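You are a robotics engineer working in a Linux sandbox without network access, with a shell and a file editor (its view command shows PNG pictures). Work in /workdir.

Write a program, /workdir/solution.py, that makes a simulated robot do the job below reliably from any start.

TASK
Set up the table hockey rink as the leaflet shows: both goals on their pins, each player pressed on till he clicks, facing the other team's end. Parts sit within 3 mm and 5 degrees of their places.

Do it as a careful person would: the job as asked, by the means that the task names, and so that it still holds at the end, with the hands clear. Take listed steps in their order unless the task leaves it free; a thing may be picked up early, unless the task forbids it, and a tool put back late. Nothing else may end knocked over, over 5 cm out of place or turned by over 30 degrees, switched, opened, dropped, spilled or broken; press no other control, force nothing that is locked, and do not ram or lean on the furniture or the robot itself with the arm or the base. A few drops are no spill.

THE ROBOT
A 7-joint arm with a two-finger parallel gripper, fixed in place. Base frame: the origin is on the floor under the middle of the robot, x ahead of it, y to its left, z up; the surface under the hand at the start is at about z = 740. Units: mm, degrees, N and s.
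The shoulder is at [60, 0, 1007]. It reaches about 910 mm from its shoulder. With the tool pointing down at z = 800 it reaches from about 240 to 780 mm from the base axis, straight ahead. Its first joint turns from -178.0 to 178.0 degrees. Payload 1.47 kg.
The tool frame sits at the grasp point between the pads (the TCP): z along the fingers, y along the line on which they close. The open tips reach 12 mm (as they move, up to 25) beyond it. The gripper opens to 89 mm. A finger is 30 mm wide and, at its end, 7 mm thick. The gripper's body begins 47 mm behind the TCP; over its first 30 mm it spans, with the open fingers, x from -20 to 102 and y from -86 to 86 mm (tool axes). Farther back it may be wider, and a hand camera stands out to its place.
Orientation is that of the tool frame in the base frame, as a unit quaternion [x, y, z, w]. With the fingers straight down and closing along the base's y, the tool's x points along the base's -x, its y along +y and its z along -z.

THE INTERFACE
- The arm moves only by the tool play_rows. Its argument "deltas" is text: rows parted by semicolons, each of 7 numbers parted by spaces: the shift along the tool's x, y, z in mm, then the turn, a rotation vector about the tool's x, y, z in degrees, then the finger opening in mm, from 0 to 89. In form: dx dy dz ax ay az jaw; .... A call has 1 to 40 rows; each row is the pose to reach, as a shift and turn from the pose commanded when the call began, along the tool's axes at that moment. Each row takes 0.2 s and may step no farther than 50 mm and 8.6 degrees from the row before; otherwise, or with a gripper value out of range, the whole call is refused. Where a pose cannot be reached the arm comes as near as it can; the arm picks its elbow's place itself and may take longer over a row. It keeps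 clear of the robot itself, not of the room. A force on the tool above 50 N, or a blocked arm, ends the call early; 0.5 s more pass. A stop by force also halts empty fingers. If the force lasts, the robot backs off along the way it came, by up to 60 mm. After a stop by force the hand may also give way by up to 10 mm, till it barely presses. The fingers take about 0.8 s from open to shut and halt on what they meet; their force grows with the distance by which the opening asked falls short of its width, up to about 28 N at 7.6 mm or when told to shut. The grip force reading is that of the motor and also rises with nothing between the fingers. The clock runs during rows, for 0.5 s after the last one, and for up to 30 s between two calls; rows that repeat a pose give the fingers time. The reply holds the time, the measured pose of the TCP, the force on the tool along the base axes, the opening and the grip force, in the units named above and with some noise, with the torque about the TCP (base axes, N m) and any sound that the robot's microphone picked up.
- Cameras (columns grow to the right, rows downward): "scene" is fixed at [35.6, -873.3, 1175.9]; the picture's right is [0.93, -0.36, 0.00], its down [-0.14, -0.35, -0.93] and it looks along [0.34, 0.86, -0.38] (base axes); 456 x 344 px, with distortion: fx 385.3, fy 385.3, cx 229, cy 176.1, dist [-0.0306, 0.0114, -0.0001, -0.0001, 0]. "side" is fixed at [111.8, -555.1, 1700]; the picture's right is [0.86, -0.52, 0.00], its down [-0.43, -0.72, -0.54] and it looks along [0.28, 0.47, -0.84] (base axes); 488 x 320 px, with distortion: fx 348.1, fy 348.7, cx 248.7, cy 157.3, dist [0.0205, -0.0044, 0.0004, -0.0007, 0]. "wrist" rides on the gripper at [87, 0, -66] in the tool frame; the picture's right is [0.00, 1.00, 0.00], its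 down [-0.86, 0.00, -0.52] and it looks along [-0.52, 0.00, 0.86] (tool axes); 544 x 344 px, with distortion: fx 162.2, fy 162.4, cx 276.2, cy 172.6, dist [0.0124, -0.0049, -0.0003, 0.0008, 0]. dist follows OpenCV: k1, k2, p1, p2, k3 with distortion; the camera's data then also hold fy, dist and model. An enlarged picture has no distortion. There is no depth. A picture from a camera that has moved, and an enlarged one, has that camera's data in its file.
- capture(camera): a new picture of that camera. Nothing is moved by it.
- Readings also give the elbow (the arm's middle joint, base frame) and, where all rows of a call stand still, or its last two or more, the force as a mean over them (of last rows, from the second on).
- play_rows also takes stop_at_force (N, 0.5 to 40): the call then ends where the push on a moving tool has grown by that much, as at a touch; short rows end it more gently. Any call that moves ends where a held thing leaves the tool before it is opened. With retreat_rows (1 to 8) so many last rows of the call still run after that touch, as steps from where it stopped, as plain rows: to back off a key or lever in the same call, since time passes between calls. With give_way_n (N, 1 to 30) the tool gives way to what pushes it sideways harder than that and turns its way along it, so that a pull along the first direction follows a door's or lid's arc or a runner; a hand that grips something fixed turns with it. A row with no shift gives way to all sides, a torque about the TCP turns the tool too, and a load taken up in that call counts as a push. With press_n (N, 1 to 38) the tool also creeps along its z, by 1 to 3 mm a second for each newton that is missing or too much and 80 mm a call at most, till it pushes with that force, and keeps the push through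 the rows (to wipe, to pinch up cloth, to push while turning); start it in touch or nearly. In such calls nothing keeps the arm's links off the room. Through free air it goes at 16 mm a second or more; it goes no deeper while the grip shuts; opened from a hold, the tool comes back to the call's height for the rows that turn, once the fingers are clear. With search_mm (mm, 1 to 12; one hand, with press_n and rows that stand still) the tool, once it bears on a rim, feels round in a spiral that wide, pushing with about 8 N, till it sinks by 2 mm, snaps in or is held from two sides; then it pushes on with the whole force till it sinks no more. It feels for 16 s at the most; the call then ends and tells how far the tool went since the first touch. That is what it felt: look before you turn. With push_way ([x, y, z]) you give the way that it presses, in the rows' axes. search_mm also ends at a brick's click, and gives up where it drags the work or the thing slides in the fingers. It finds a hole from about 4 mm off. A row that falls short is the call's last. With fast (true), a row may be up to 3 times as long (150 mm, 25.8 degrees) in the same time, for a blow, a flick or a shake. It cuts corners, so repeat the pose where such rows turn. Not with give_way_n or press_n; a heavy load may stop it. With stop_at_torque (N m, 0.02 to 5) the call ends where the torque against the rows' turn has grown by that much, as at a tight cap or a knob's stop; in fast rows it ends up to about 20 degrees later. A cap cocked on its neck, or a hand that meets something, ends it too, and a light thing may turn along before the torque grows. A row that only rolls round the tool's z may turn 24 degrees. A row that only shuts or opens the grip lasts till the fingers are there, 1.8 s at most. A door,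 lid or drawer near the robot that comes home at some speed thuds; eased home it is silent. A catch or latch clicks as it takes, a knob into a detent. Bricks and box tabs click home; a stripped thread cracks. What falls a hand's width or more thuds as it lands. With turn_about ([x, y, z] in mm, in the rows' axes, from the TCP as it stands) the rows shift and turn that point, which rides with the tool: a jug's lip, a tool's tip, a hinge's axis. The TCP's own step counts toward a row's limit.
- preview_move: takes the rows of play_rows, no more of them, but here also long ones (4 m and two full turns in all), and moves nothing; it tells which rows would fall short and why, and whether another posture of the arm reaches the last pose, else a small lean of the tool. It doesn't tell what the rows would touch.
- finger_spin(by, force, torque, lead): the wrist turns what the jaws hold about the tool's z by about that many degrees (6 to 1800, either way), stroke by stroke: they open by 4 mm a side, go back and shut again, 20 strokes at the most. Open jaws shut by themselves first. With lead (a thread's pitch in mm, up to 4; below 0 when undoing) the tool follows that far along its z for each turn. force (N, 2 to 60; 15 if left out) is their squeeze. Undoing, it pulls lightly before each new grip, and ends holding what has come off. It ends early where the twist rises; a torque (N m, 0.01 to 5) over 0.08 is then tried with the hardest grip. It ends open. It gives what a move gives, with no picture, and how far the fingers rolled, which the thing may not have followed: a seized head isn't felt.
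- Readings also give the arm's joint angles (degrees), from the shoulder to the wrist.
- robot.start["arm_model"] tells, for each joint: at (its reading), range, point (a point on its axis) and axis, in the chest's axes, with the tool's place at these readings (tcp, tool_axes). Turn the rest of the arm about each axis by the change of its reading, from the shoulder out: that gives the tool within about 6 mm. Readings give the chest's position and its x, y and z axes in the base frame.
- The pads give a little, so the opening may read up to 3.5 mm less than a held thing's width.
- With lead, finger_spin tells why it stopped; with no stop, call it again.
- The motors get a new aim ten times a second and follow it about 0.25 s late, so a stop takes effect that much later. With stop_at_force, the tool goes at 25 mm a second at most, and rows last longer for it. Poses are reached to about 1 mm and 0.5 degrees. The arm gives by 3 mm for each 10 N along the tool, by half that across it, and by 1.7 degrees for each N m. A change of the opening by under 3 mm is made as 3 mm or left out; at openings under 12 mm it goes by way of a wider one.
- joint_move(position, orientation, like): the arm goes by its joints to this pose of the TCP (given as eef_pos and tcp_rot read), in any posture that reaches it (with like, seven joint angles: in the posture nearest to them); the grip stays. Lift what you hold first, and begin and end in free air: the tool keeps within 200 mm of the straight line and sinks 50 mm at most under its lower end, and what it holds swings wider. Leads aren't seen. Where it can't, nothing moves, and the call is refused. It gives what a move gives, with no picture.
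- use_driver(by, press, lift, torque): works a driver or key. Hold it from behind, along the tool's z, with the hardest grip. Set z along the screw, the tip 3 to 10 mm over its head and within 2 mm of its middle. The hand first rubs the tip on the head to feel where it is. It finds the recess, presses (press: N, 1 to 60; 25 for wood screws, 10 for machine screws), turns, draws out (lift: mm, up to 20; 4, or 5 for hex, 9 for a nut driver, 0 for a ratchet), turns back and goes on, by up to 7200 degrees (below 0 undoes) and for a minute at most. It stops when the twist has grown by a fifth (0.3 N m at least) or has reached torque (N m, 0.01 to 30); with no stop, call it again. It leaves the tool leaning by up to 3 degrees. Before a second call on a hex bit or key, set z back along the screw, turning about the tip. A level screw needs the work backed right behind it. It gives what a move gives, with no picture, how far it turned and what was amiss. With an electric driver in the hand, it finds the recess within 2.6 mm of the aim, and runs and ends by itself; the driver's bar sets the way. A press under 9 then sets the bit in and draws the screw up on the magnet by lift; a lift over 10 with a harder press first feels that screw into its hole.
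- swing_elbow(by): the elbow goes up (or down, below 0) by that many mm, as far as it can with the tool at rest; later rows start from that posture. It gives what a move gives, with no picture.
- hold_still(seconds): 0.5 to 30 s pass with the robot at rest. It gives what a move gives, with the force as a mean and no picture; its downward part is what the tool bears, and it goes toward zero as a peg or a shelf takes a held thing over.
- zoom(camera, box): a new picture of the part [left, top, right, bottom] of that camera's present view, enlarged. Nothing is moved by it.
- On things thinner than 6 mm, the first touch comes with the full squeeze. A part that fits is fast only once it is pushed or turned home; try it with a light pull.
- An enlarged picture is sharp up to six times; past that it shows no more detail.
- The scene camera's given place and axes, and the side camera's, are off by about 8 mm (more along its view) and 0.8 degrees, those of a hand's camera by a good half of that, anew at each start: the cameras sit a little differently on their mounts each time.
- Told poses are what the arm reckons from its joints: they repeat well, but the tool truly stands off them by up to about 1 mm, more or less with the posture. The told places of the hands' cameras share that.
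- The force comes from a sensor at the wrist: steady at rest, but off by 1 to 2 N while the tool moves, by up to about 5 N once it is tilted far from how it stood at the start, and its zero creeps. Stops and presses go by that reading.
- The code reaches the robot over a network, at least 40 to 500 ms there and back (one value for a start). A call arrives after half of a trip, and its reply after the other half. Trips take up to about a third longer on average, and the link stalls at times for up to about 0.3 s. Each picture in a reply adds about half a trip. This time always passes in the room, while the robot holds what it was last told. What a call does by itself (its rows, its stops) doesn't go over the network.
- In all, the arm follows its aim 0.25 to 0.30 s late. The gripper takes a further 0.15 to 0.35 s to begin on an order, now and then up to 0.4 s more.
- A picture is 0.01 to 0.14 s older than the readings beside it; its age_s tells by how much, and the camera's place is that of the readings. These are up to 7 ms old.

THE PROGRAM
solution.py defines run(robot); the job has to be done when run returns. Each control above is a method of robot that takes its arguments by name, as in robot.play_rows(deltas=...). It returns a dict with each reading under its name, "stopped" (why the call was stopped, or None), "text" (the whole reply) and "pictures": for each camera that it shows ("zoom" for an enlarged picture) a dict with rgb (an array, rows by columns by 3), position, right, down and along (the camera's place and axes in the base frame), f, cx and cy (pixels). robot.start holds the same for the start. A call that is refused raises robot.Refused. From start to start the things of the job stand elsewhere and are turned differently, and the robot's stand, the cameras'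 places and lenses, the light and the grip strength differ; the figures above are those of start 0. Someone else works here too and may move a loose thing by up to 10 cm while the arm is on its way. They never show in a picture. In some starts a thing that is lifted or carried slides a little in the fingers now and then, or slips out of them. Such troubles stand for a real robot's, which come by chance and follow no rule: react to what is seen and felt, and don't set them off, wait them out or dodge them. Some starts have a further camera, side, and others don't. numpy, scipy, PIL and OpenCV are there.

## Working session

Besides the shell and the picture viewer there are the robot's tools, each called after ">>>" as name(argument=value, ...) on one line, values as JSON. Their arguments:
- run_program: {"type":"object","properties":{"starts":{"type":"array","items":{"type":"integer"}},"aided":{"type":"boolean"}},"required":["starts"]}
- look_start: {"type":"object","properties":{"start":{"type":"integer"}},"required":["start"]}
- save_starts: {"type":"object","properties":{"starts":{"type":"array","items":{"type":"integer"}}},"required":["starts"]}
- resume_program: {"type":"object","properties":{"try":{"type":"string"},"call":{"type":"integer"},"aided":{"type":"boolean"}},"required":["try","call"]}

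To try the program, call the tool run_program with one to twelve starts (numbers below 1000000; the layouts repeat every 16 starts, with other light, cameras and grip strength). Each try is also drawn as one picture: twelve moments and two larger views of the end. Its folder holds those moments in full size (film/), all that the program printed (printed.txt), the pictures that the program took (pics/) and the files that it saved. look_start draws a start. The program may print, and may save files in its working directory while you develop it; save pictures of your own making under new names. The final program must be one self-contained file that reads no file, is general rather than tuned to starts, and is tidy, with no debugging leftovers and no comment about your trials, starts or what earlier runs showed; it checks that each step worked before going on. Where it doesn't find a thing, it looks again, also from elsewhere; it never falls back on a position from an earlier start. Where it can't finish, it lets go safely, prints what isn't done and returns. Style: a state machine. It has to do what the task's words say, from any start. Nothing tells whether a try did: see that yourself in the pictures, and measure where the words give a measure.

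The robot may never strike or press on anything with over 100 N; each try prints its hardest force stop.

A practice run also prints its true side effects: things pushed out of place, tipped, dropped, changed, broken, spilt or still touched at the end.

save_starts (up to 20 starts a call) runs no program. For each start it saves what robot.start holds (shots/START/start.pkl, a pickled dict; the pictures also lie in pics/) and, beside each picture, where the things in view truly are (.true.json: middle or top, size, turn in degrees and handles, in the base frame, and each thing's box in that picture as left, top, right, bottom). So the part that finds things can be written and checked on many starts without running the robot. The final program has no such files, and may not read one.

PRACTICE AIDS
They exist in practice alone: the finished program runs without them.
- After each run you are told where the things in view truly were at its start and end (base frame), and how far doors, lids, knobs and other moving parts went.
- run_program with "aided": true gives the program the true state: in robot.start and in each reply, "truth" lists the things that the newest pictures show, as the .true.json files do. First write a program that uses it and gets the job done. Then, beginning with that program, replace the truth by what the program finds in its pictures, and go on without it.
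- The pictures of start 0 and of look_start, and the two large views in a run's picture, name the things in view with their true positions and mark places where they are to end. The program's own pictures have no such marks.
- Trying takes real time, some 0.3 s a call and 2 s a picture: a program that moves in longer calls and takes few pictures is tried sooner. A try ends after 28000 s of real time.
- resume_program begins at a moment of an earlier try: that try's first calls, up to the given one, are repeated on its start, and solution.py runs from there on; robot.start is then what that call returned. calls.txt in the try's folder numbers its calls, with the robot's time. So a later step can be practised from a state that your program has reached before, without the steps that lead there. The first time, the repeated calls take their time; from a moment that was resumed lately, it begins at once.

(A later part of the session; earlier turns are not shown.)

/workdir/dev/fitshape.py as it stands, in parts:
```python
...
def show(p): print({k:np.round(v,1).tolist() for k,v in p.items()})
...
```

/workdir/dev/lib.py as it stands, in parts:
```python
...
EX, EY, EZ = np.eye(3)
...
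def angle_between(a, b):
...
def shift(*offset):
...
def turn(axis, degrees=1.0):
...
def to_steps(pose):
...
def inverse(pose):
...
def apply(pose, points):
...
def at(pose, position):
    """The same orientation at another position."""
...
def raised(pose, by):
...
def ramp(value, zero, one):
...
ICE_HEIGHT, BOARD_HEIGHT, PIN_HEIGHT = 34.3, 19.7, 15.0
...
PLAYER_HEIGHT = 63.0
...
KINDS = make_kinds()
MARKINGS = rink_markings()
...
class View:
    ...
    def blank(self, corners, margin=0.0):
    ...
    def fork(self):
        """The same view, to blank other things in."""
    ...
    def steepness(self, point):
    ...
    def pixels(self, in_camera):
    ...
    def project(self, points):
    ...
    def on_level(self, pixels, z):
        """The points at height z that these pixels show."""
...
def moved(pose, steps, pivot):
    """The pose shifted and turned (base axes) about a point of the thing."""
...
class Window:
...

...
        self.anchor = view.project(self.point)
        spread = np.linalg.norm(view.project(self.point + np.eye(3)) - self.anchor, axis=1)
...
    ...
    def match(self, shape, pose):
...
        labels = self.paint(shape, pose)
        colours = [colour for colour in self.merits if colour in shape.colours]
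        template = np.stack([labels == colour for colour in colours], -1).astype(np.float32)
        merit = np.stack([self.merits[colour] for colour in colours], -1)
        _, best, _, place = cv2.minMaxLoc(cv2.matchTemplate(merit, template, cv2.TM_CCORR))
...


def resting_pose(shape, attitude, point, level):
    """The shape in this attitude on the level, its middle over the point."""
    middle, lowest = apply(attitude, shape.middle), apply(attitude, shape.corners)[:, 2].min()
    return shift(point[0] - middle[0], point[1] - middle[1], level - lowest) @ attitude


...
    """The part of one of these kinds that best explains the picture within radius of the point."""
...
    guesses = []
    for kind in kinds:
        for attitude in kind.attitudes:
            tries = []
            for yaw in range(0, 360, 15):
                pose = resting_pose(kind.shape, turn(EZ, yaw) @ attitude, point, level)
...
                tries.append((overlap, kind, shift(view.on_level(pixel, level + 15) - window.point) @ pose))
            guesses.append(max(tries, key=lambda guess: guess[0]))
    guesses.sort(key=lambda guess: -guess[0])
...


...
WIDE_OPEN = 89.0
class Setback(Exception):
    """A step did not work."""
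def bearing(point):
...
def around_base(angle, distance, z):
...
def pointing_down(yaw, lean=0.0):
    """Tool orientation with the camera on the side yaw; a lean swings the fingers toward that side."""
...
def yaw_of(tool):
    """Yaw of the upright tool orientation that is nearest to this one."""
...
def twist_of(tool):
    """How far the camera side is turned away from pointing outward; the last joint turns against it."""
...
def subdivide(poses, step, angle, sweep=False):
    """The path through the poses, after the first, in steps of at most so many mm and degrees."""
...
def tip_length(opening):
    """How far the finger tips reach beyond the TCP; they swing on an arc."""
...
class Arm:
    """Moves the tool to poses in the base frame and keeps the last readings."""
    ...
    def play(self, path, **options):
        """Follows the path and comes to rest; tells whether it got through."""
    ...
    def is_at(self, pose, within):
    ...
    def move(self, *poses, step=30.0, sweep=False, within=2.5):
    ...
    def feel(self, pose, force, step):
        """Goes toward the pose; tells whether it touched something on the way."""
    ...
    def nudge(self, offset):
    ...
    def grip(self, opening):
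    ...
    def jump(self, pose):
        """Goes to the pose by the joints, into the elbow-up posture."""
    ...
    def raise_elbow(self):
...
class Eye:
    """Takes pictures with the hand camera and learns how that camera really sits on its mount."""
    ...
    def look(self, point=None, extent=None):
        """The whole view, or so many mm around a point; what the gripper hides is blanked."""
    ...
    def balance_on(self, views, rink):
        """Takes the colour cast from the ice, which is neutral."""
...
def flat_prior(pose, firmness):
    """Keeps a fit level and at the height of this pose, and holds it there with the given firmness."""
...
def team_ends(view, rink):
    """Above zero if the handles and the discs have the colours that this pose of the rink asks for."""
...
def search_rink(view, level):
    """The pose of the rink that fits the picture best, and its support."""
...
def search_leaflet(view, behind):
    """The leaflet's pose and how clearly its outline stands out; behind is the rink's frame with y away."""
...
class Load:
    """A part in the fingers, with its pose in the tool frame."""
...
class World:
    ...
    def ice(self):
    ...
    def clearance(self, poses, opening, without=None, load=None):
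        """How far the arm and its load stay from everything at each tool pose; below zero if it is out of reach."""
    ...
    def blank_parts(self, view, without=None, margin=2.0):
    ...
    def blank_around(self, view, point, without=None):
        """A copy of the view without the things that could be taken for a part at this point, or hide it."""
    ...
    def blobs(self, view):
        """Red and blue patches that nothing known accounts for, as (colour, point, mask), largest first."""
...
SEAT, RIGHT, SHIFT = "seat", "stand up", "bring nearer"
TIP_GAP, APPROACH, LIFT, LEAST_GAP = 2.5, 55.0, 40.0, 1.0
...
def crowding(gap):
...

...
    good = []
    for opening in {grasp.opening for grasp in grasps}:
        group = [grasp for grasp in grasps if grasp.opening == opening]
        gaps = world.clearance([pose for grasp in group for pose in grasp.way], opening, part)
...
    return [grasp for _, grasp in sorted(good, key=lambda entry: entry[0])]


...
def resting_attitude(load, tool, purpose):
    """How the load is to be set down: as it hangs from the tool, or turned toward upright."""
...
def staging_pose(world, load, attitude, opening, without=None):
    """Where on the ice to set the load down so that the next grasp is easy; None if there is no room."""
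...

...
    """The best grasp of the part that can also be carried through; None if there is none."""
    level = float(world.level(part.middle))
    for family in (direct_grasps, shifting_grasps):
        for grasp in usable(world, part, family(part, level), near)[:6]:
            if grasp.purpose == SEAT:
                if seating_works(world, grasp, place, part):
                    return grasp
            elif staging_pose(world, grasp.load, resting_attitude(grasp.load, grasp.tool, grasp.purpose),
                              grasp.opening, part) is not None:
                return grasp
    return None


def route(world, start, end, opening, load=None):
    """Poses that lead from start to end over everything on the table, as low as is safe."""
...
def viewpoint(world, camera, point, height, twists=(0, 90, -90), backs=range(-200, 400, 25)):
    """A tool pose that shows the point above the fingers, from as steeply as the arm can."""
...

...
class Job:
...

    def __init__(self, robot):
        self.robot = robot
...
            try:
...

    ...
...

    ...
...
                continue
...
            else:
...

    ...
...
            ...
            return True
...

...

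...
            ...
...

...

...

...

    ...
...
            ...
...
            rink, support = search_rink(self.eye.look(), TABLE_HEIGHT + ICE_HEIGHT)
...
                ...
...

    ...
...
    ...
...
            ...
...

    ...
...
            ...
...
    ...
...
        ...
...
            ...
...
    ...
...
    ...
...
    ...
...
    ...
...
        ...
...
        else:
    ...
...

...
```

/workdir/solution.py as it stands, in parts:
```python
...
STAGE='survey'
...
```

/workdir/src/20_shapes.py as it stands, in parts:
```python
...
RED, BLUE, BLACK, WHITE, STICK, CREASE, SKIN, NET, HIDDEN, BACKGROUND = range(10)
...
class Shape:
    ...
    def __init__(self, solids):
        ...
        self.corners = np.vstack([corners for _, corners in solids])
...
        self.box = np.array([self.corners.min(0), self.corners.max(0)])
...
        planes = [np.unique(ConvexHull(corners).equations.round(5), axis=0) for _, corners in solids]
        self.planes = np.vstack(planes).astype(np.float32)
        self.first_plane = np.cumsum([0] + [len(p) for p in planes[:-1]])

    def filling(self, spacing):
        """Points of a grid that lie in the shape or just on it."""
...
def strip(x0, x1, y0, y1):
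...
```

```bash
cd /workdir; cat > src/35_search.py <<'EOF'
# ---------------------------------------------------------------- finding parts

class Window:
    """The surroundings of a point in a view, resampled to a grain in mm, to try shapes against."""

    def __init__(self, view, point, radius, grain):
        self.view, self.point = view, np.asarray(point, float)
        self.radius, self.half = int(np.ceil(radius / grain)), int(50 / grain)
        self.anchor = view.project(self.point)
        spread = np.linalg.norm(view.project(self.point + np.eye(3)) - self.anchor, axis=1)
        self.scale = 1 / (grain * spread.max())
        half = self.half + self.radius
        warp = np.c_[self.scale * np.eye(2), half - self.scale * self.anchor]

        def cut(image, blur=0.0):
            image = cv2.GaussianBlur(image, (0, 0), max(0.4, blur / grain) / self.scale)
            return cv2.warpAffine(image, warp, (2 * half + 1, 2 * half + 1))

        white = cut(view.maps[WHITE], 2.0)
        net = ramp(white, 0.03, 0.25) * (1 - 0.4 * ramp(white, 0.85, 1.0))
        merits = {colour: 2 * cut(view.maps[colour]) - 1 for colour in (RED, BLUE, BLACK, WHITE)}
        merits.update({STICK: 2 * cut(view.maps[STICK]) - 0.7, NET: 0.6 * (2 * net - 1)})
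        self.free = cut(view.free)
        self.merits = {colour: (merit * self.free).astype(np.float32) for colour, merit in merits.items()}

    def paint(self, shape, pose):
        in_camera = inverse(self.view.pose) @ pose
        flat = (self.view.pixels(apply(in_camera, shape.corners)) - self.anchor) * self.scale + self.half
        solids = np.split((np.clip(flat, -999, 999) * 8).astype(np.int32), shape.first_corner[1:])
        labels = np.full((2 * self.half + 1,) * 2, BACKGROUND, np.uint8)
        for index in np.argsort(-np.linalg.norm(apply(in_camera, shape.centres), axis=1)):
            cv2.fillConvexPoly(labels, cv2.convexHull(solids[index]), int(shape.colours[index]), shift=3)
        return labels

    def match(self, shape, pose):
        """The best overlap of the shape with its colours, and the pixel where it lies."""
        labels = self.paint(shape, pose)
        colours = [colour for colour in self.merits if colour in shape.colours]
        template = np.stack([labels == colour for colour in colours], -1).astype(np.float32)
        merit = np.stack([self.merits[colour] for colour in colours], -1)
        _, best, _, place = cv2.minMaxLoc(cv2.matchTemplate(merit, template, cv2.TM_CCORR))
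        return best, self.anchor + (np.array(place) - self.radius) / self.scale


def resting_pose(shape, attitude, point, level):
    """The shape in this attitude on the level, its middle over the point."""
    middle, lowest = apply(attitude, shape.middle), apply(attitude, shape.corners)[:, 2].min()
    return shift(point[0] - middle[0], point[1] - middle[1], level - lowest) @ attitude


def is_upright(pose, within=10.0):
    return angle_between(pose[:3, 2], EZ) < within


def resting_prior(shape, level, upright):
    def prior(pose):
        if upright:
            return np.r_[3 * (pose[2, 3] - level), 100 * pose[:2, 2]]
        return np.r_[0.7 * (apply(pose, shape.corners)[:, 2].min() - level + 0.7), 0, 0]
    return prior


@dataclass(eq=False)
class Part:
    kind: Kind
    pose: np.ndarray
    support: float = 0.0
    overlap: float = 0.0

    @property
    def middle(self):
        return apply(self.pose, self.kind.shape.middle)

    @property
    def merit(self):
        return max(self.overlap, 1.0) * (0.2 + self.support) ** 2

    @property
    def trusted(self):
        return self.support > 0.4 and self.overlap > 80


def recognise(view, kinds, point, level, radius, finalists=5):
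    """The part of one of these kinds that best explains the picture within radius of the point."""
    window = Window(view, np.r_[point[:2], level + 15], radius, 1.5)
    guesses = []
    for kind in kinds:
        for attitude in kind.attitudes:
            tries = []
            for yaw in range(0, 360, 15):
                pose = resting_pose(kind.shape, turn(EZ, yaw) @ attitude, point, level)
                overlap, pixel = window.match(kind.shape, pose)
                tries.append((overlap, kind, shift(view.on_level(pixel, level + 15) - window.point) @ pose))
            guesses.append(max(tries, key=lambda guess: guess[0]))
    guesses.sort(key=lambda guess: -guess[0])
    return max((refine(view, kind, pose, level) for _, kind, pose in guesses[:finalists]), key=lambda part: part.merit)


def refine(view, kind, pose, level, reaches=(4, 3, 2, 2, 1.2, 0.8)):
    prior = resting_prior(kind.shape, level, is_upright(pose))
    pose, support = fit_pose(kind.shape, pose, [view], reaches, prior)
    overlap, _ = Window(view, apply(pose, kind.shape.middle), 1, 0.6).match(kind.shape, pose)
    return Part(kind, pose, support, overlap * 0.6 ** 2)


def is_gone(view, part):
    """Whether the picture plainly lacks the part's colour where it should show."""
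    window = Window(view, part.middle, 0, 1.0)
    coloured = window.paint(part.kind.shape, part.pose) == part.kind.colour
    seen = window.free[coloured].sum()
    return seen > 0.6 * coloured.sum() and window.merits[part.kind.colour][coloured].sum() < -0.65 * seen
EOF
python3 - <<'EOF'
p='/workdir/src/20_shapes.py'; s=open(p).read()
s=s.replace('''        self.middle = (self.corners.min(0) + self.corners.max(0)) / 2
''','''        self.first_corner = np.cumsum([0] + [len(corners) for _, corners in solids[:-1]])
        self.centres = np.array([corners.mean(0) for _, corners in solids])
        self.box = np.array([self.corners.min(0), self.corners.max(0)])
        self.middle = self.box.mean(0)
''').replace('''planes[:-1]])
        self.box = np.array([self.corners.min(0), self.corners.max(0)])
''','''planes[:-1]])
''')
open(p,'w').write(s)
EOF
cat > src/70_job.py <<'EOF'
# ---------------------------------------------------------------- the job

LOOK_HEIGHT, MOST_TRIES, MOST_SETBACKS = 300.0, 12, 40
MAIN_STATIONS = ((-370, 110), (-370, -120), (0, -205), (370, -120), (370, 110))
MORE_STATIONS = ((200, 215), (-200, 215), (-130, 0), (130, 0), (-190, -215), (190, -215),
                 (540, 0), (-540, 0), (520, 240), (-520, 240), (480, -260), (-480, -260))
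GRIP_PUSH, HEAD_PUSH, GOAL_PUSH = 16.0, 44.0, 7.0


class Job:
    """The state machine: each state is a method that returns the next state."""

    def __init__(self, robot):
        self.robot = robot
        self.arm = Arm(robot)
        self.eye = Eye(robot, self.arm)
        self.world = World(self.arm.chain)
        self.place = self.part = self.grasp = self.load = None
        self.dismissed, self.setbacks = [], 0

    def run(self):
        state = self.find_rink
        while state:
            try:
                state = state()
            except (Setback, self.robot.Refused) as setback:
                print(f"{state.__name__}: {setback}")
                self.setbacks += 1
                state = self.after_setback(state)

    def after_setback(self, state):
        if state == self.finish:
            return self.report
        if self.world.rink is None or self.setbacks > MOST_SETBACKS:
            return self.finish
        return self.recover

    # ---- moving and looking

    def go(self, pose, opening=None):
        """Travels over everything to the pose, with the load if there is one."""
        arm = self.arm
        if opening is not None:
            arm.opening = opening
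        way = route(self.world, arm.pose, pose, max(arm.opening, min(arm.width, WIDE_OPEN)), self.load)
        arm.move(*way, step=30 if self.load else 45, sweep=True)
        arm.raise_elbow()

    def visit(self, point, height=LOOK_HEIGHT, **options):
        tool = viewpoint(self.world, self.eye.in_tool, point, height, **options)
        if tool is not None:
            self.go(tool, WIDE_OPEN)
        return tool is not None

    def scan(self):
        """Brings the list of loose parts up to date with what the camera sees from here."""
        world, view = self.world, self.eye.look()
        world.loose = [part for part in world.loose if view.steepness(part.middle) < 45
                       or not is_gone(world.blank_around(view, part.middle, part), part)]
        while blobs := world.blobs(view):
            colour, point, mask = blobs[0]
            view.free[mask] = 0
            world.unclear = [other for other in world.unclear if np.linalg.norm(other - point) > 40]
            if any(np.linalg.norm(other - point) < 15 for other in self.dismissed):
                continue
            part = self.identify(point, colour) if view.steepness(point) > 52 else None
            if part and part.trusted:
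                world.loose.append(part)
            elif view.steepness(point) > 75:
                self.dismissed.append(point)
            else:
                world.unclear.append(point)
        world.unclear = [point for point in world.unclear
                         if all(np.linalg.norm(part.middle - point) > 45 for part in world.loose)]

    def identify(self, point, colour):
        view = self.world.blank_around(self.eye.look(point, 140), point)
        kinds = [kind for kind in KINDS.values() if kind.colour == colour]
        return recognise(view, kinds, point, float(self.world.level(point)), 30)

    def look_again(self, part):
        """Refines a loose part's pose from close by; tells whether it is still where it was."""
        world, before = self.world, part.pose
        view = world.blank_around(self.eye.look(part.middle, 120), part.middle, part)
        fit = refine(view, part.kind, part.pose, float(world.level(part.middle)))
        if fit.trusted and np.abs(to_steps(inverse(before) @ fit.pose) / (1, 1, 1, 3, 3, 4)).max() < 6:
            part.pose = fit.pose
            return True
        world.loose.remove(part)
        return False

    def check_rink(self, view):
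        """Follows the rink if it has been moved."""
        world = self.world
        view = world.blank_parts(view.fork())
        pose, support = fit_pose(MARKINGS, world.rink, [view], (6, 3, 1.5), flat_prior(world.rink, 0))
        if support < 0.3:
            found, found_support = search_rink(view, world.ice)
            if found_support > support + 0.15:
                world.rink = found
        elif np.abs(to_steps(inverse(world.rink) @ pose)).max() > 2.5:
            world.rink = pose

    def check_grip(self):
        if self.arm.width < 4:
            self.load = None
            raise Setback("the fingers are empty")

    def measure_load(self, view):
        """Finds how the load sits in the fingers, also if it has slid; returns the support of the fit."""
        load, shape = self.load, self.load.kind.shape
        view = self.world.blank_parts(view.fork(), margin=0) if not load.kind.is_goal and False else view

        def fit(guess):
            expected = self.arm.pose @ guess
            return fit_pose(shape, expected, [view], (4, 3, 2, 1.2, 0.8), lambda pose: to_steps(
                inverse(self.arm.pose) @ pose @ inverse(guess)) * (0.1, 0.2, 0.1, 0.2, 0.1, 0.2))

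        pose, support = fit(load.pose)
        if support < 0.45:
            slides = itertools.product((0, -6, 6), (0, 7, 14), (0, -14, 14))
            other = max((fit(shift(x, 0, z + 12) @ turn(EY, tilt) @ shift(0, 0, -12) @ load.pose) for x, z, tilt in slides),
                        key=lambda result: result[1])
            pose, support = other if other[1] > support + 0.08 else (pose, support)
        if support > 0.3:
            load.pose = inverse(self.arm.pose) @ pose
        return support

    def look_at_load(self, extent):
        self.check_grip()
        return self.eye.look(apply(self.arm.pose @ self.load.pose, self.load.kind.shape.middle), extent)

    def let_go(self, back=45.0):
        self.arm.grip(min(self.arm.width + 18, WIDE_OPEN))
        self.load = None
        self.arm.move(self.arm.pose @ shift(0, 0, -back), step=12)

    # ---- states: getting to know the table

    def find_rink(self):
        level = self.robot.start["eef_pos"][2] * 0 + 740 + ICE_HEIGHT
        for angle, distance in ((20, 380), (-15, 400), (55, 400), (-55, 400), (95, 400), (-95, 400)):
            self.arm.jump(at(pointing_down(angle, 20), around_base(angle, distance, 1140)))
            self.arm.play([self.arm.pose])
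            rink, support = search_rink(self.eye.look(), level)
            if support > 0.25:
                self.world.rink = rink
                return self.calibrate
        raise Setback("the rink is not to be seen")

    def calibrate(self):
        world, eye, views = self.world, self.eye, []
        behind = world.behind
        for x, twist, lean, height in ((0, 0, 20, 300), (-60, -90, 20, 220), (-100, -80, -5, 190),
                                       (100, 80, -5, 190), (60, 90, 35, 220), (0, 0, 50, 300)):
            point = apply(behind, (x, 0, 0))
            tool = pointing_down(bearing(point) + twist, lean)
            aim = (tool @ eye.told @ turn(EX, 12))[:3, 2]
            spots = [point - aim * height / -aim[2] - apply(tool, eye.told[:3, 3]) + back * behind[:3, 1]
                     for back in (0, -40, 40, -80, 80, -120)]
            tools = [at(tool, spot) for spot in spots]
            self.go(tools[int(np.argmax(world.clearance(tools, WIDE_OPEN) > 25))])
            views.append(eye.look(point, 330) if lean < 50 else eye.look())
            world.rink = eye.calibrate(views, world.rink, (14, 9, 5, 3))
        world.rink = eye.calibrate(views, world.rink, (2, 1.5, 1, 0.8))
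        if sum(team_ends(view, world.rink) for view in views) < 0:
            world.rink = world.rink @ turn(EZ, 180)
        eye.balance_on(views, world.rink)
        leaflet, clearness = search_leaflet(views[-1], world.behind)
        if clearness > 0.4:
            world.leaflet = leaflet
        return self.survey

    def survey(self):
        self.search(MAIN_STATIONS, lambda: False)
        self.search(MORE_STATIONS, lambda: len(self.world.loose) + len(self.world.seated) >= len(self.world.places))
        return self.choose

    def search(self, stations, enough):
        """Scans from above the stations, and above what was unclear, till there is enough."""
        world = self.world
        points, visits = [apply(world.behind, (x, y, 14 - ICE_HEIGHT)) for x, y in stations], 0
        while points and not enough():
            follow = stations is not MAIN_STATIONS and world.unclear and visits < 12
            if follow:
                world.unclear.sort(key=lambda point: np.linalg.norm(point - world.rink[:3, 3]))
                point, visits = world.unclear.pop(0), visits + 1
            else:
                point = points.pop(0)
            if self.visit(point, 240 if follow else LOOK_HEIGHT):
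                self.scan()
                world.unclear = [other for other in world.unclear if np.linalg.norm(other - point) > 40]

    # ---- states: one part after another

    def candidates(self, place):
        return [part for part in self.world.loose if part.kind is place.kind]

    def choose(self):
        world = self.world
        waiting = [place for place in world.places if not place.done]
        if not waiting:
            return self.final_check
        waiting = [place for place in waiting if place.step == waiting[0].step and place.tries < MOST_TRIES]
        if not waiting:
            return self.finish
        if not any(self.candidates(place) for place in waiting):
            self.dismissed = []
            self.scan()
            self.search(((0, 0),) + MAIN_STATIONS + MORE_STATIONS, lambda: any(self.candidates(place) for place in waiting))
        pairs = [(place, part) for place in waiting for part in self.candidates(place)]
        pairs.sort(key=lambda pair: (world.level(pair[1].middle) < world.ice, pair[0].tries,
                                     np.linalg.norm(pair[1].middle - (world.rink @ pair[0].pose)[:3, 3])))
        for self.place, self.part in pairs:
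            self.grasp = plan_grasp(world, self.part, self.place)
            if self.grasp:
                self.place.tries += 1
                return self.approach
        for place in waiting:
            place.tries += MOST_TRIES // 3
        raise Setback(f"no {waiting[0].kind.name} can be taken" if pairs else f"no {waiting[0].kind.name} is to be seen")

    def approach(self):
        world, part = self.world, self.part
        for _ in range(3):
            self.go(self.grasp.approach, self.grasp.opening)
            if not self.look_again(part):
                self.visit(part.middle, 240)
                self.scan()
                return self.choose
            self.scan()
            if part not in world.loose:
                return self.choose
            self.grasp = plan_grasp(world, part, self.place, self.arm.pose)
            if not self.grasp:
                return self.choose
            if self.arm.is_at(self.grasp.approach, 16):
                return self.take
        return self.choose

    def take(self):
        arm, grasp = self.arm, self.grasp
        arm.opening = grasp.opening
        arm.move(grasp.approach, grasp.tool @ shift(0, 0, -36), step=15, within=1.0)
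        touched = arm.feel(grasp.tool, 5, 6)
        if touched and not arm.is_at(grasp.tool, 3):
            arm.move(grasp.approach, step=15)
            self.world.loose.remove(self.part)
            raise Setback("something is in the way of the fingers")
        if not touched and not arm.is_at(grasp.tool, 1.2):
            arm.feel(grasp.tool, 5, 2)
        self.load = Load(grasp.load.kind, inverse(at(grasp.tool, arm.pose[:3, 3] * (0, 0, 1) + grasp.tool[:3, 3] * (1, 1, 0))) @ grasp.tool @ grasp.load.pose)
        self.world.loose.remove(self.part)
        arm.grip(0)
        self.check_grip()
        arm.move(raised(arm.pose, LIFT), step=12)
        self.measure_load(self.look_at_load(110))
        return self.carry_to_pins if grasp.purpose == SEAT else self.set_down

    def set_down(self):
        """Stands or lays the load on a free part of the ice."""
        arm, world, load = self.arm, self.world, self.load
        purpose = SHIFT if self.grasp.purpose == SHIFT else RIGHT
        pose = staging_pose(world, load, resting_attitude(load, self.grasp.tool, purpose), min(arm.width + 18, WIDE_OPEN))
        if pose is None:
            raise Setback("there is no room on the ice")
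        self.go(raised(pose @ inverse(load.pose), 35))
        self.measure_load(self.look_at_load(110))
        pose = resting_pose(load.kind.shape, resting_attitude(load, arm.pose, purpose),
                            apply(pose, load.kind.shape.middle), world.ice)
        tool = pose @ inverse(load.pose)
        arm.move(raised(tool, 25), step=10)
        if not arm.feel(raised(tool, 7), 2.5, 4) and not arm.feel(raised(arm.pose, -17), 2.5, 1):
            self.check_grip()
            raise Setback("the part does not reach the ice")
        self.check_grip()
        world.loose.append(Part(load.kind, shift(arm.pose[:3, 3] - tool[:3, 3]) @ pose))
        world.loose[-1].pose[2, 3] = pose[2, 3]
        self.let_go()
        return self.choose

    def carry_to_pins(self):
        arm, world, load = self.arm, self.world, self.load
        self.go(raised(world.rink @ self.place.pose @ inverse(load.pose), 70))
        view = self.look_at_load(400)
        view.blank(apply(arm.pose @ load.pose, load.kind.shape.corners), 3)
        self.check_rink(view)
        self.measure_load(self.look_at_load(110))
        return self.seat

    def aim(self):
        """Hovers with the load just over its pins; returns the pose that it is to have on them."""
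        arm, world, load = self.arm, self.world, self.load
        target = world.rink @ self.place.pose
        for _ in range(3):
            hover = raised(target @ inverse(load.pose), PIN_HEIGHT + 8)
            arm.move(at(hover, np.r_[hover[:2, 3], max(hover[2, 3], arm.pose[2, 3])]), hover, step=12)
            view = self.look_at_load(170)
            self.measure_load(view)
            view.blank(apply(arm.pose @ load.pose, load.kind.shape.corners), 2)
            around = fit_pose(MARKINGS, world.rink, [world.blank_parts(view)], (3, 1.5, 0.8), flat_prior(world.rink, 0.5))
            target = (around[0] if around[1] > 0.25 else world.rink) @ self.place.pose
            error = to_steps(inverse(raised(target, PIN_HEIGHT + 8)) @ arm.pose @ load.pose)
            if np.linalg.norm(error[:3]) < 4 and np.linalg.norm(error[3:]) < 2.5:
                break
        return target

    def offset(self, target):
        """Where the load's foot is from where it should be, in base axes."""
        return (self.arm.pose @ self.load.pose)[:3, 3] - target[:3, 3]

    def seat(self):
        arm, load = self.arm, self.load
        for dodge in ((0, 0), (0, 0), (1.5, 0), (-1.5, 0), (0, 1.5), (0, -1.5)):
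            target = self.aim() @ shift(*dodge, 0)
            arm.move(raised(target @ inverse(load.pose), PIN_HEIGHT + 4), step=5, within=1.0)
            for _ in range(3):
                if np.linalg.norm(self.offset(target)[:2]) > 0.35:
                    arm.nudge(-self.offset(target) * (1, 1, 0))
            arm.clicks = 0
            arm.feel(raised(arm.pose, -self.offset(target)[2] - 3), 5, 1.5)
            self.check_grip()
            if self.offset(target)[2] < 6:
                return self.press_in_grip
            arm.move(raised(arm.pose, 10), step=5)
        self.grasp.purpose = RIGHT
        return self.set_down

    def push(self, force, depth):
        """Pushes down in small steps, giving way sideways, till a click, this force or this depth."""
        arm, floor = self.arm, self.arm.pose[2, 3] - depth
        for _ in range(30):
            if arm.clicks or arm.force[2] > force or arm.pose[2, 3] < floor:
                break
            arm.nudge(np.r_[np.clip(arm.force[:2] / 12, -0.6, 0.6), -np.clip((force + 2 - arm.force[2]) / 3.3, 0.5, 1.5)])

    def ease_off(self):
        for _ in range(4):
            if self.arm.force[2] > 3:
                self.arm.nudge(self.arm.force / (12, 12, 4))

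    def press_in_grip(self):
        self.push(GOAL_PUSH if self.load.kind.is_goal else GRIP_PUSH, 7)
        self.ease_off()
        self.let_go()
        return self.inspect if self.place.kind.is_goal or self.arm.clicks else self.press_on_head

    def press_on_head(self):
        arm = self.arm
        head = apply(self.world.rink @ self.place.pose, (0, 0, PLAYER_HEIGHT + tip_length(0)))
        tool = at(pointing_down(yaw_of(arm.pose)), head)
        arm.move(raised(tool, 20), step=12)
        arm.grip(0)
        arm.move(raised(tool, 10), step=5, within=0.6)
        if arm.feel(raised(tool, -5), 3, 1):
            self.push(HEAD_PUSH, 7)
        arm.move(raised(tool, 20), step=5)
        arm.grip(42)
        return self.inspect

    def inspect(self):
        world, place = self.world, self.place
        target = world.rink @ place.pose
        view = self.eye.look(apply(target, place.kind.shape.middle), 130)
        pose, support = fit_pose(place.kind.shape, target, [view], (4, 2.5, 1.5, 0.8),
                                 lambda other: to_steps(inverse(target) @ other) * (0.1, 0.1, 0.5, 1, 1, 0))
        error = to_steps(inverse(target) @ pose)
        if support < 0.3:
            raise Setback(f"the {place} is not to be seen")
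        place.done = np.linalg.norm(error[:3]) < 3 and np.linalg.norm(error[3:]) < 4.5 and (place.kind.is_goal or self.arm.clicks > 0)
        if place.done:
            print(f"{place}: set")
        else:
            world.loose.append(Part(place.kind, pose))
        return self.choose

    def recover(self):
        arm = self.arm
        if self.load and arm.width > 4:
            arm.move(raised(arm.pose, 30), step=10)
            self.measure_load(self.look_at_load(110))
            return self.set_down
        self.load = None
        lost = np.r_[arm.pose[:2, 3], self.world.ice]
        arm.opening = min(max(arm.opening, 40), WIDE_OPEN)
        arm.play(subdivide([arm.pose, arm.pose @ shift(0, 0, -40)], 12, 7))
        self.dismissed = []
        self.visit(lost)
        self.scan()
        return self.choose

    # ---- states: the end

    def final_check(self):
        world = self.world
        self.visit(world.rink[:3, 3])
        view = self.eye.look(world.rink[:3, 3], 330)
        self.check_rink(view)
        for place in world.places:
            place.done = not is_gone(view, Part(place.kind, world.rink @ place.pose))
        return self.finish if all(place.done for place in world.places) else self.choose

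    def finish(self):
        arm = self.arm
        if self.load:
            arm.feel(at(arm.pose, np.r_[arm.pose[:2, 3], self.world.table]), 3, 4)
            self.let_go()
        if self.world.rink is not None:
            self.visit(self.world.rink[:3, 3])
        return self.report

    def report(self):
        missing = [str(place) for place in self.world.places if not place.done]
        print("Not done: " + "; ".join(missing) if missing else "The rink is set up.")


def run(robot):
    Job(robot).run()
EOF
python3 - <<'EOF'
p='/workdir/src/60_plan.py'; s=open(p).read()
s=s.replace('''def usable(world, part, grasps):
    """The grasps that are in reach and clear of other things, best first."""''','''def usable(world, part, grasps, near=None):
    """The grasps that are in reach and clear of other things, best first; those like the tool pose near come earlier."""''')
s=s.replace('''        good += [(grasp.cost + crowding(gap), grasp) for grasp, gap in zip(group, gaps.reshape(len(group), -1).min(1))
                 if gap > LEAST_GAP]
''','''        for grasp, gap in zip(group, gaps.reshape(len(group), -1).min(1)):
            if gap > LEAST_GAP:
                detour = 0 if near is None else np.linalg.norm(to_steps(inverse(near) @ grasp.tool)[3:])
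                good.append((grasp.cost + crowding(gap) + min(detour / 4, 3), grasp))
''')
s=s.replace('def plan_grasp(world, part, place):','def plan_grasp(world, part, place, near=None):').replace('usable(world, part, family(part, level))[:6]','usable(world, part, family(part, level), near)[:6]')
open(p,'w').write(s)
p='/workdir/src/70_job.py'; s=open(p).read()
s=s.replace('''        view = self.world.blank_parts(view.fork(), margin=0) if not load.kind.is_goal and False else view
''','').replace('''        level = self.robot.start["eef_pos"][2] * 0 + 740 + ICE_HEIGHT
''','').replace('search_rink(self.eye.look(), level)','search_rink(self.eye.look(), TABLE_HEIGHT + ICE_HEIGHT)').replace('LOOK_HEIGHT, MOST_TRIES, MOST_SETBACKS = 300.0, 12, 40','TABLE_HEIGHT, LOOK_HEIGHT, MOST_TRIES, MOST_SETBACKS = 740.0, 300.0, 12, 40')
open(p,'w').write(s)
EOF
cat > dev/trace.py <<'EOF'


# ================================================================ development tracing
import functools, pickle, time as _time
np.set_printoptions(precision=1, suppress=True, linewidth=200)
_log = open('trace.txt', 'w'); _rec = []; _n = {'call': 0, 'pic': 0, 't': 0.0}
def LOG(*a): print(f"[{_n['call']} {_n['t']:.0f}s]", *a, file=_log, flush=True)
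def _d(p): return f"{p.kind.name} {p.middle} up{p.pose[:3,2].round(2).tolist()} x{p.pose[:3,0].round(2).tolist()} s{p.support:.2f} o{p.overlap:.0f}"
def _wrap(owner, name, after=None, before=None):
    f = owner[name] if isinstance(owner, dict) else getattr(owner, name)
    @functools.wraps(f)
    def g(*a, **k):
        b = before(*a, **k) if before else None
        r = f(*a, **k)
        if after: after(r, b, *a, **k)
        return r
    if isinstance(owner, dict): owner[name] = g
    else: setattr(owner, name, g)
class _Robot:
    def __init__(s, r): s._r = r
    def __getattr__(s, k):
        f = getattr(s._r, k)
        if k in ('start', 'Refused'): return f
        def g(**kw):
            _n['call'] += 1
            r = f(**kw)
            _n['t'] = r.get('time', _n['t'])
            if k != 'zoom':
                extra = [l[:170] for l in r['text'].split('\n') if not l.startswith(('time', 'eef', 'tcp', 'wrist_f', 'mean', 'moment', 'width', 'grip_f', 'joint a', 'elbow', 'chest', 'stops so', 'stopped in row')) and l.strip()]
                st = r['stopped']
                LOG('   ', k[:5], np.array(r['eef_pos']), 'w', r['width'], 'F', np.array(r.get('mean force', r['wrist_force'])), 'q', np.array(r['joint angles']).round().astype(int).tolist(), ('TOUCH' if st and 'as much as was asked' in st else 'STOP ' + st[:150] if st else ''), extra or '')
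            return r
        return g
def _snap(job):
    w = job.world
    return dict(call=_n['call'], mount=job.eye.mount, balance=job.eye.balance, rink=w.rink, leaflet=w.leaflet, tool=job.arm.pose, width=job.arm.width,
                loose=[(p.kind.name, p.pose) for p in w.loose], done=[p.done for p in w.places], unclear=list(w.unclear),
                load=job.load and (job.load.kind.name, job.load.pose), place=job.place and w.places.index(job.place))
_job = []
def _looked(r, b, *a, **k):
    _rec.append(_snap(_job[0])); pickle.dump(_rec, open('looks.pkl', 'wb'))
_wrap(Eye, 'look', _looked)
for _s in 'find_rink calibrate survey choose approach take set_down carry_to_pins seat press_in_grip press_on_head inspect recover final_check finish'.split():
    _wrap(Job, _s, before=lambda j, _s=_s: LOG('==', _s, *([j.place, j.grasp.purpose, f'tw{twist_of(j.grasp.tool):.0f} lean{angle_between(j.grasp.tool[:3,2],-EZ):.0f} op{j.grasp.opening:.0f} c{j.grasp.cost:.1f}'] if _s in ('approach', 'take') else [])))
_G = globals()
_wrap(_G, 'search_rink', lambda r, b, *a: LOG('rink', to_steps(r[0]), round(r[1], 2)))
_wrap(_G, 'search_leaflet', lambda r, b, v, beh: LOG('leaflet', r[0] is not None and to_steps(inverse(beh) @ r[0] @ turn(EX, -63)), round(r[1], 2)))
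_wrap(Eye, 'calibrate', lambda r, b, e, *a: LOG('calib', to_steps(r), to_steps(e.mount)))
_wrap(Job, 'identify', lambda r, b, j, p, c: LOG('identify', p, _d(r), 'OK' if r.trusted else 'NO', f'{_time.process_time()-b:.1f}s'), lambda *a: _time.process_time())
_wrap(Job, 'scan', lambda r, b, j: LOG('scan', len(j.world.loose), 'loose', np.array(j.world.unclear).round().tolist()))
_wrap(Job, 'look_again', lambda r, b, j, p: LOG('look_again', r, to_steps(inverse(b) @ p.pose)), lambda j, p: p.pose)
_wrap(Job, 'measure_load', lambda r, b, j, v: LOG('load', round(r, 2), to_steps(j.load.pose @ inverse(b)), 'w', j.arm.width), lambda j, v: j.load.pose)
_wrap(Job, 'aim', lambda r, b, j: LOG('aim', to_steps(inverse(j.world.rink @ j.place.pose) @ r), 'held', to_steps(inverse(r) @ j.arm.pose @ j.load.pose)))
_wrap(Job, 'after_setback', before=lambda j, s: LOG('SETBACK in', s.__name__, __import__('sys').exc_info()[1]))
_fit = fit_pose
def fit_pose(model, pose, views, reaches, prior):
    r = _fit(model, pose, views, reaches, prior)
    who = __import__('sys')._getframe(1).f_code.co_name
    if who in ('inspect', 'check_rink', 'aim'): LOG('fit', who, to_steps(inverse(pose) @ r[0]), round(r[1], 2))
    return r
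def run(robot):
    job = Job(_Robot(robot)); _job.append(job)
    if STAGE == 'survey':
        def leaf():
            if job.world.leaflet is not None:
                job.go(at(pointing_down(bearing(job.world.leaflet[:3, 3]), 60), around_base(bearing(job.world.leaflet[:3, 3]), 480, 1000)))
                job.eye.look(apply(job.world.leaflet, (0, 150, 0)), 270)
        job.choose = leaf
    try: job.run()
    finally: pickle.dump(_snap(job), open('end.pkl', 'wb')); LOG('cpu', round(_time.process_time()))
EOF
cat > dev/build.sh <<'EOF'
#!/bin/bash
# usage: build.sh [survey|full|final]
cd /workdir; cat src/[0-9]*.py > dev/lib.py
case "$1" in
 final) python3 -c "
import glob
open('solution.py','w').write('\n\n\n'.join(open(f).read().strip('\n') for f in sorted(glob.glob('src/[0-9]*.py')))+'\n')";;
 survey|full) (cat dev/lib.py; echo "STAGE='$1'"; cat dev/trace.py) > solution.py;;
esac
EOF
dev/build.sh survey; python3 -c "import ast;ast.parse(open('solution.py').read())"; tail -5 runs/007_start15/calls.txt | cut -c1-150; ls runs/007_start15 runs/007_start15/pics | head -20
```

```text
142 265.0 s zoom
143 267.6 s play_rows
144 269.7 s play_rows
145 269.9 s zoom
146 271.7 s play_rows
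runs/007_start15:
calls.txt
film
film.png
pics
printed.txt
solution.py

runs/007_start15/pics:
000_scene.json
000_scene.png
000_side.json
000_side.png
000_wrist.json
000_wrist.png
004_zoom.json
004_zoom.png
011_zoom.json
011_zoom.png
015_zoom.json
```

>>> run_program(starts=[6])

```text
start 6: the program ran to its end; ended at 39 s after 22 calls; force stops 0; side effects: none; picture: runs/008_start6/film.png
truly, at the start (base frame, mm): table hockey rink middle [392.0, 357.0, 767.0], turned -45.0 degrees; hockey goal middle [329.0, 771.0, 762.0], turned -48.0 degrees; hockey goal middle [737.0, 164.0, 762.0], turned 109.0 degrees; red hockey goalie middle [570.0, 17.0, 752.0], turned 6.0 degrees; red hockey skater middle [90.0, 586.0, 754.0], turned -165.0 degrees; red hockey skater middle [143.0, 682.0, 754.0], turned 6.0 degrees; red hockey skater middle [654.0, 104.0, 754.0], turned 66.0 degrees; blue hockey goalie middle [162.0, 332.0, 752.0], turned -128.0 degrees; blue hockey skater middle [466.0, 19.0, 751.0], turned -34.0 degrees; blue hockey skater middle [621.0, 33.0, 751.0], turned 134.0 degrees; blue hockey skater middle [-2.0, 490.0, 751.0], turned 131.0 degrees; leaflet middle [639.0, 595.0, 873.0], turned -47.0 degrees
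truly, at the end (base frame, mm): table hockey rink middle [392.0, 357.0, 767.0], turned -45.0 degrees; hockey goal middle [329.0, 771.0, 762.0], turned -48.0 degrees; hockey goal middle [737.0, 164.0, 762.0], turned 109.0 degrees; red hockey goalie middle [570.0, 17.0, 752.0], turned 6.0 degrees; red hockey skater middle [90.0, 586.0, 754.0], turned -165.0 degrees; red hockey skater middle [143.0, 682.0, 754.0], turned 6.0 degrees; red hockey skater middle [654.0, 104.0, 754.0], turned 66.0 degrees; blue hockey goalie middle [162.0, 332.0, 752.0], turned -128.0 degrees; blue hockey skater middle [466.0, 19.0, 751.0], turned -34.0 degrees; blue hockey skater middle [621.0, 33.0, 751.0], turned 134.0 degrees; blue hockey skater middle [-2.0, 490.0, 751.0], turned 131.0 degrees; leaflet middle [639.0, 595.0, 873.0], turned -47.0 degrees
calibrate: there is no free way
```

```bash
cd /workdir; cut -c1-220 runs/008_start6/trace.txt; cat runs/008_start6/printed.txt | cut -c1-200; python3 dev/mont.py v/a.png 3 0.8 runs/008_start6/pics/*zoom.png
```

```text
[0 0s] == find_rink
[1 3s]     joint [ 416.8  130.3 1140.3] w 88.8 F [-0.1  0.3 -0.9] q [19, -34, 1, 126, 1, 68, 0]  
[2 4s]     play_ [ 417.   129.6 1140. ] w 88.8 F [-0.1  0.2 -0.4] q [19, -34, 1, 126, 1, 68, -1]  ["joints allow a turn about the tool's z of: [160.0, -230.0]"]
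[3 4s] rink [389.9 364.3 774.3   0.    0.  -45. ] 0.22
[4 8s]     joint [ 446.6 -103.3 1139.7] w 88.8 F [ 0.1 -0.1 -0.4] q [-15, -30, 0, 123, 0, 67, 0]  
[5 10s]     play_ [ 446.6 -103.3 1139.8] w 88.8 F [ 0.1 -0.2 -0.4] q [-15, -30, 0, 123, 0, 67, 0]  ["joints allow a turn about the tool's z of: [230.0, -230.0]"]
[6 10s] rink [394.9 365.8 774.3   0.    0.  -45.1] 0.24
[7 13s]     joint [ 289.2  328.6 1139.7] w 88.8 F [0.1 0.2 0.3] q [55, -30, 0, 123, 0, 67, 0]  
[8 14s]     play_ [ 289.3  327.7 1139.9] w 88.8 F [ 0.1  0.1 -0.2] q [55, -30, 0, 123, 0, 67, 0]  ["joints allow a turn about the tool's z of: [200.0, -230.0]"]
[9 14s] rink [385.6 361.  774.3   0.    0.  -45. ] 0.27
[9 14s] == calibrate
[10 17s]     play_ [343.4 313.4 981.6] w 88.8 F [ 0.5  0.4 -0.4] q [50, -23, -2, 144, -1, 39, 1]  ["joints allow a turn about the tool's z of: [210.0, -220.0]"]
[11 17s] calib [390.2 359.  773.2   0.    0.  -45. ] [0.  0.  0.  0.1 0.5 0.1]
[12 21s]     play_ [292.1 439.3 902.8] w 88.8 F [-0.  -0.2 -0. ] q [45, 14, 27, 112, -28, 64, 121]  ["joints allow a turn about the tool's z of: [50.0, -310.0]"]
[13 21s] calib [392.2 356.6 773.1   0.    0.  -45. ] [2.9 0.2 0.  0.  0.5 0.1]
[14 24s]     play_ [308.9 433.7 906.1] w 88.8 F [ 0.   0.1 -0.1] q [30, 11, 29, 115, -1, 56, 80]  ["joints allow a turn about the tool's z of: [100.0, -290.0]"]
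[15 24s] calib [392.2 356.5 774.2   0.    0.  -45.1] [ 2.8  0.4 -1.1  0.   0.5  0.2]
[16 29s]     play_ [459.4 283.8 905.6] w 88.8 F [ 0.  -0.2 -0.2] q [6, 10, 33, 117, -13, 56, -70]  ["joints allow a turn about the tool's z of: [250.0, -130.0]"]
[17 29s] calib [392.4 356.5 774.4   0.    0.  -45. ] [ 2.7  0.2 -1.4 -0.   0.5  0.1]
[18 32s]     play_ [490.6 247.  889.9] w 88.8 F [ 0.1 -0.  -0.1] q [-12, 23, 32, 108, 22, 68, -123]  ["joints allow a turn about the tool's z of: [310.0, -110.0]"]
[19 32s] calib [392.5 356.4 774.2   0.    0.  -45. ] [ 2.9  0.1 -1.3 -0.   0.5  0.1]
[19 32s] SETBACK in calibrate there is no free way
[19 32s] == recover
[20 35s]     play_ [505.6 229.8 922.5] w 88.8 F [-0.1 -0.  -0. ] q [-14, 22, 32, 103, 21, 74, -122]  ["joints allow a turn about the tool's z of: [310.0, -110.0]"]
[21 39s]     play_ [435.6 219.2 948.4] w 88.8 F [-0.1  0.1 -0. ] q [-21, -26, 50, 142, 30, 40, -22]  ["joints allow a turn about the tool's z of: [50.0, -170.0]"]
[22 39s] scan 0 loose [[732.0, 170.0, 754.0], [627.0, 47.0, 754.0], [660.0, 92.0, 754.0], [-1.0, 496.0, 754.0], [90.0, 604.0, 754.0], [571.0, 4.0, 754.0], [463.0, 4.0, 754.0]]
[22 39s] cpu 4
calibrate: there is no free way
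```

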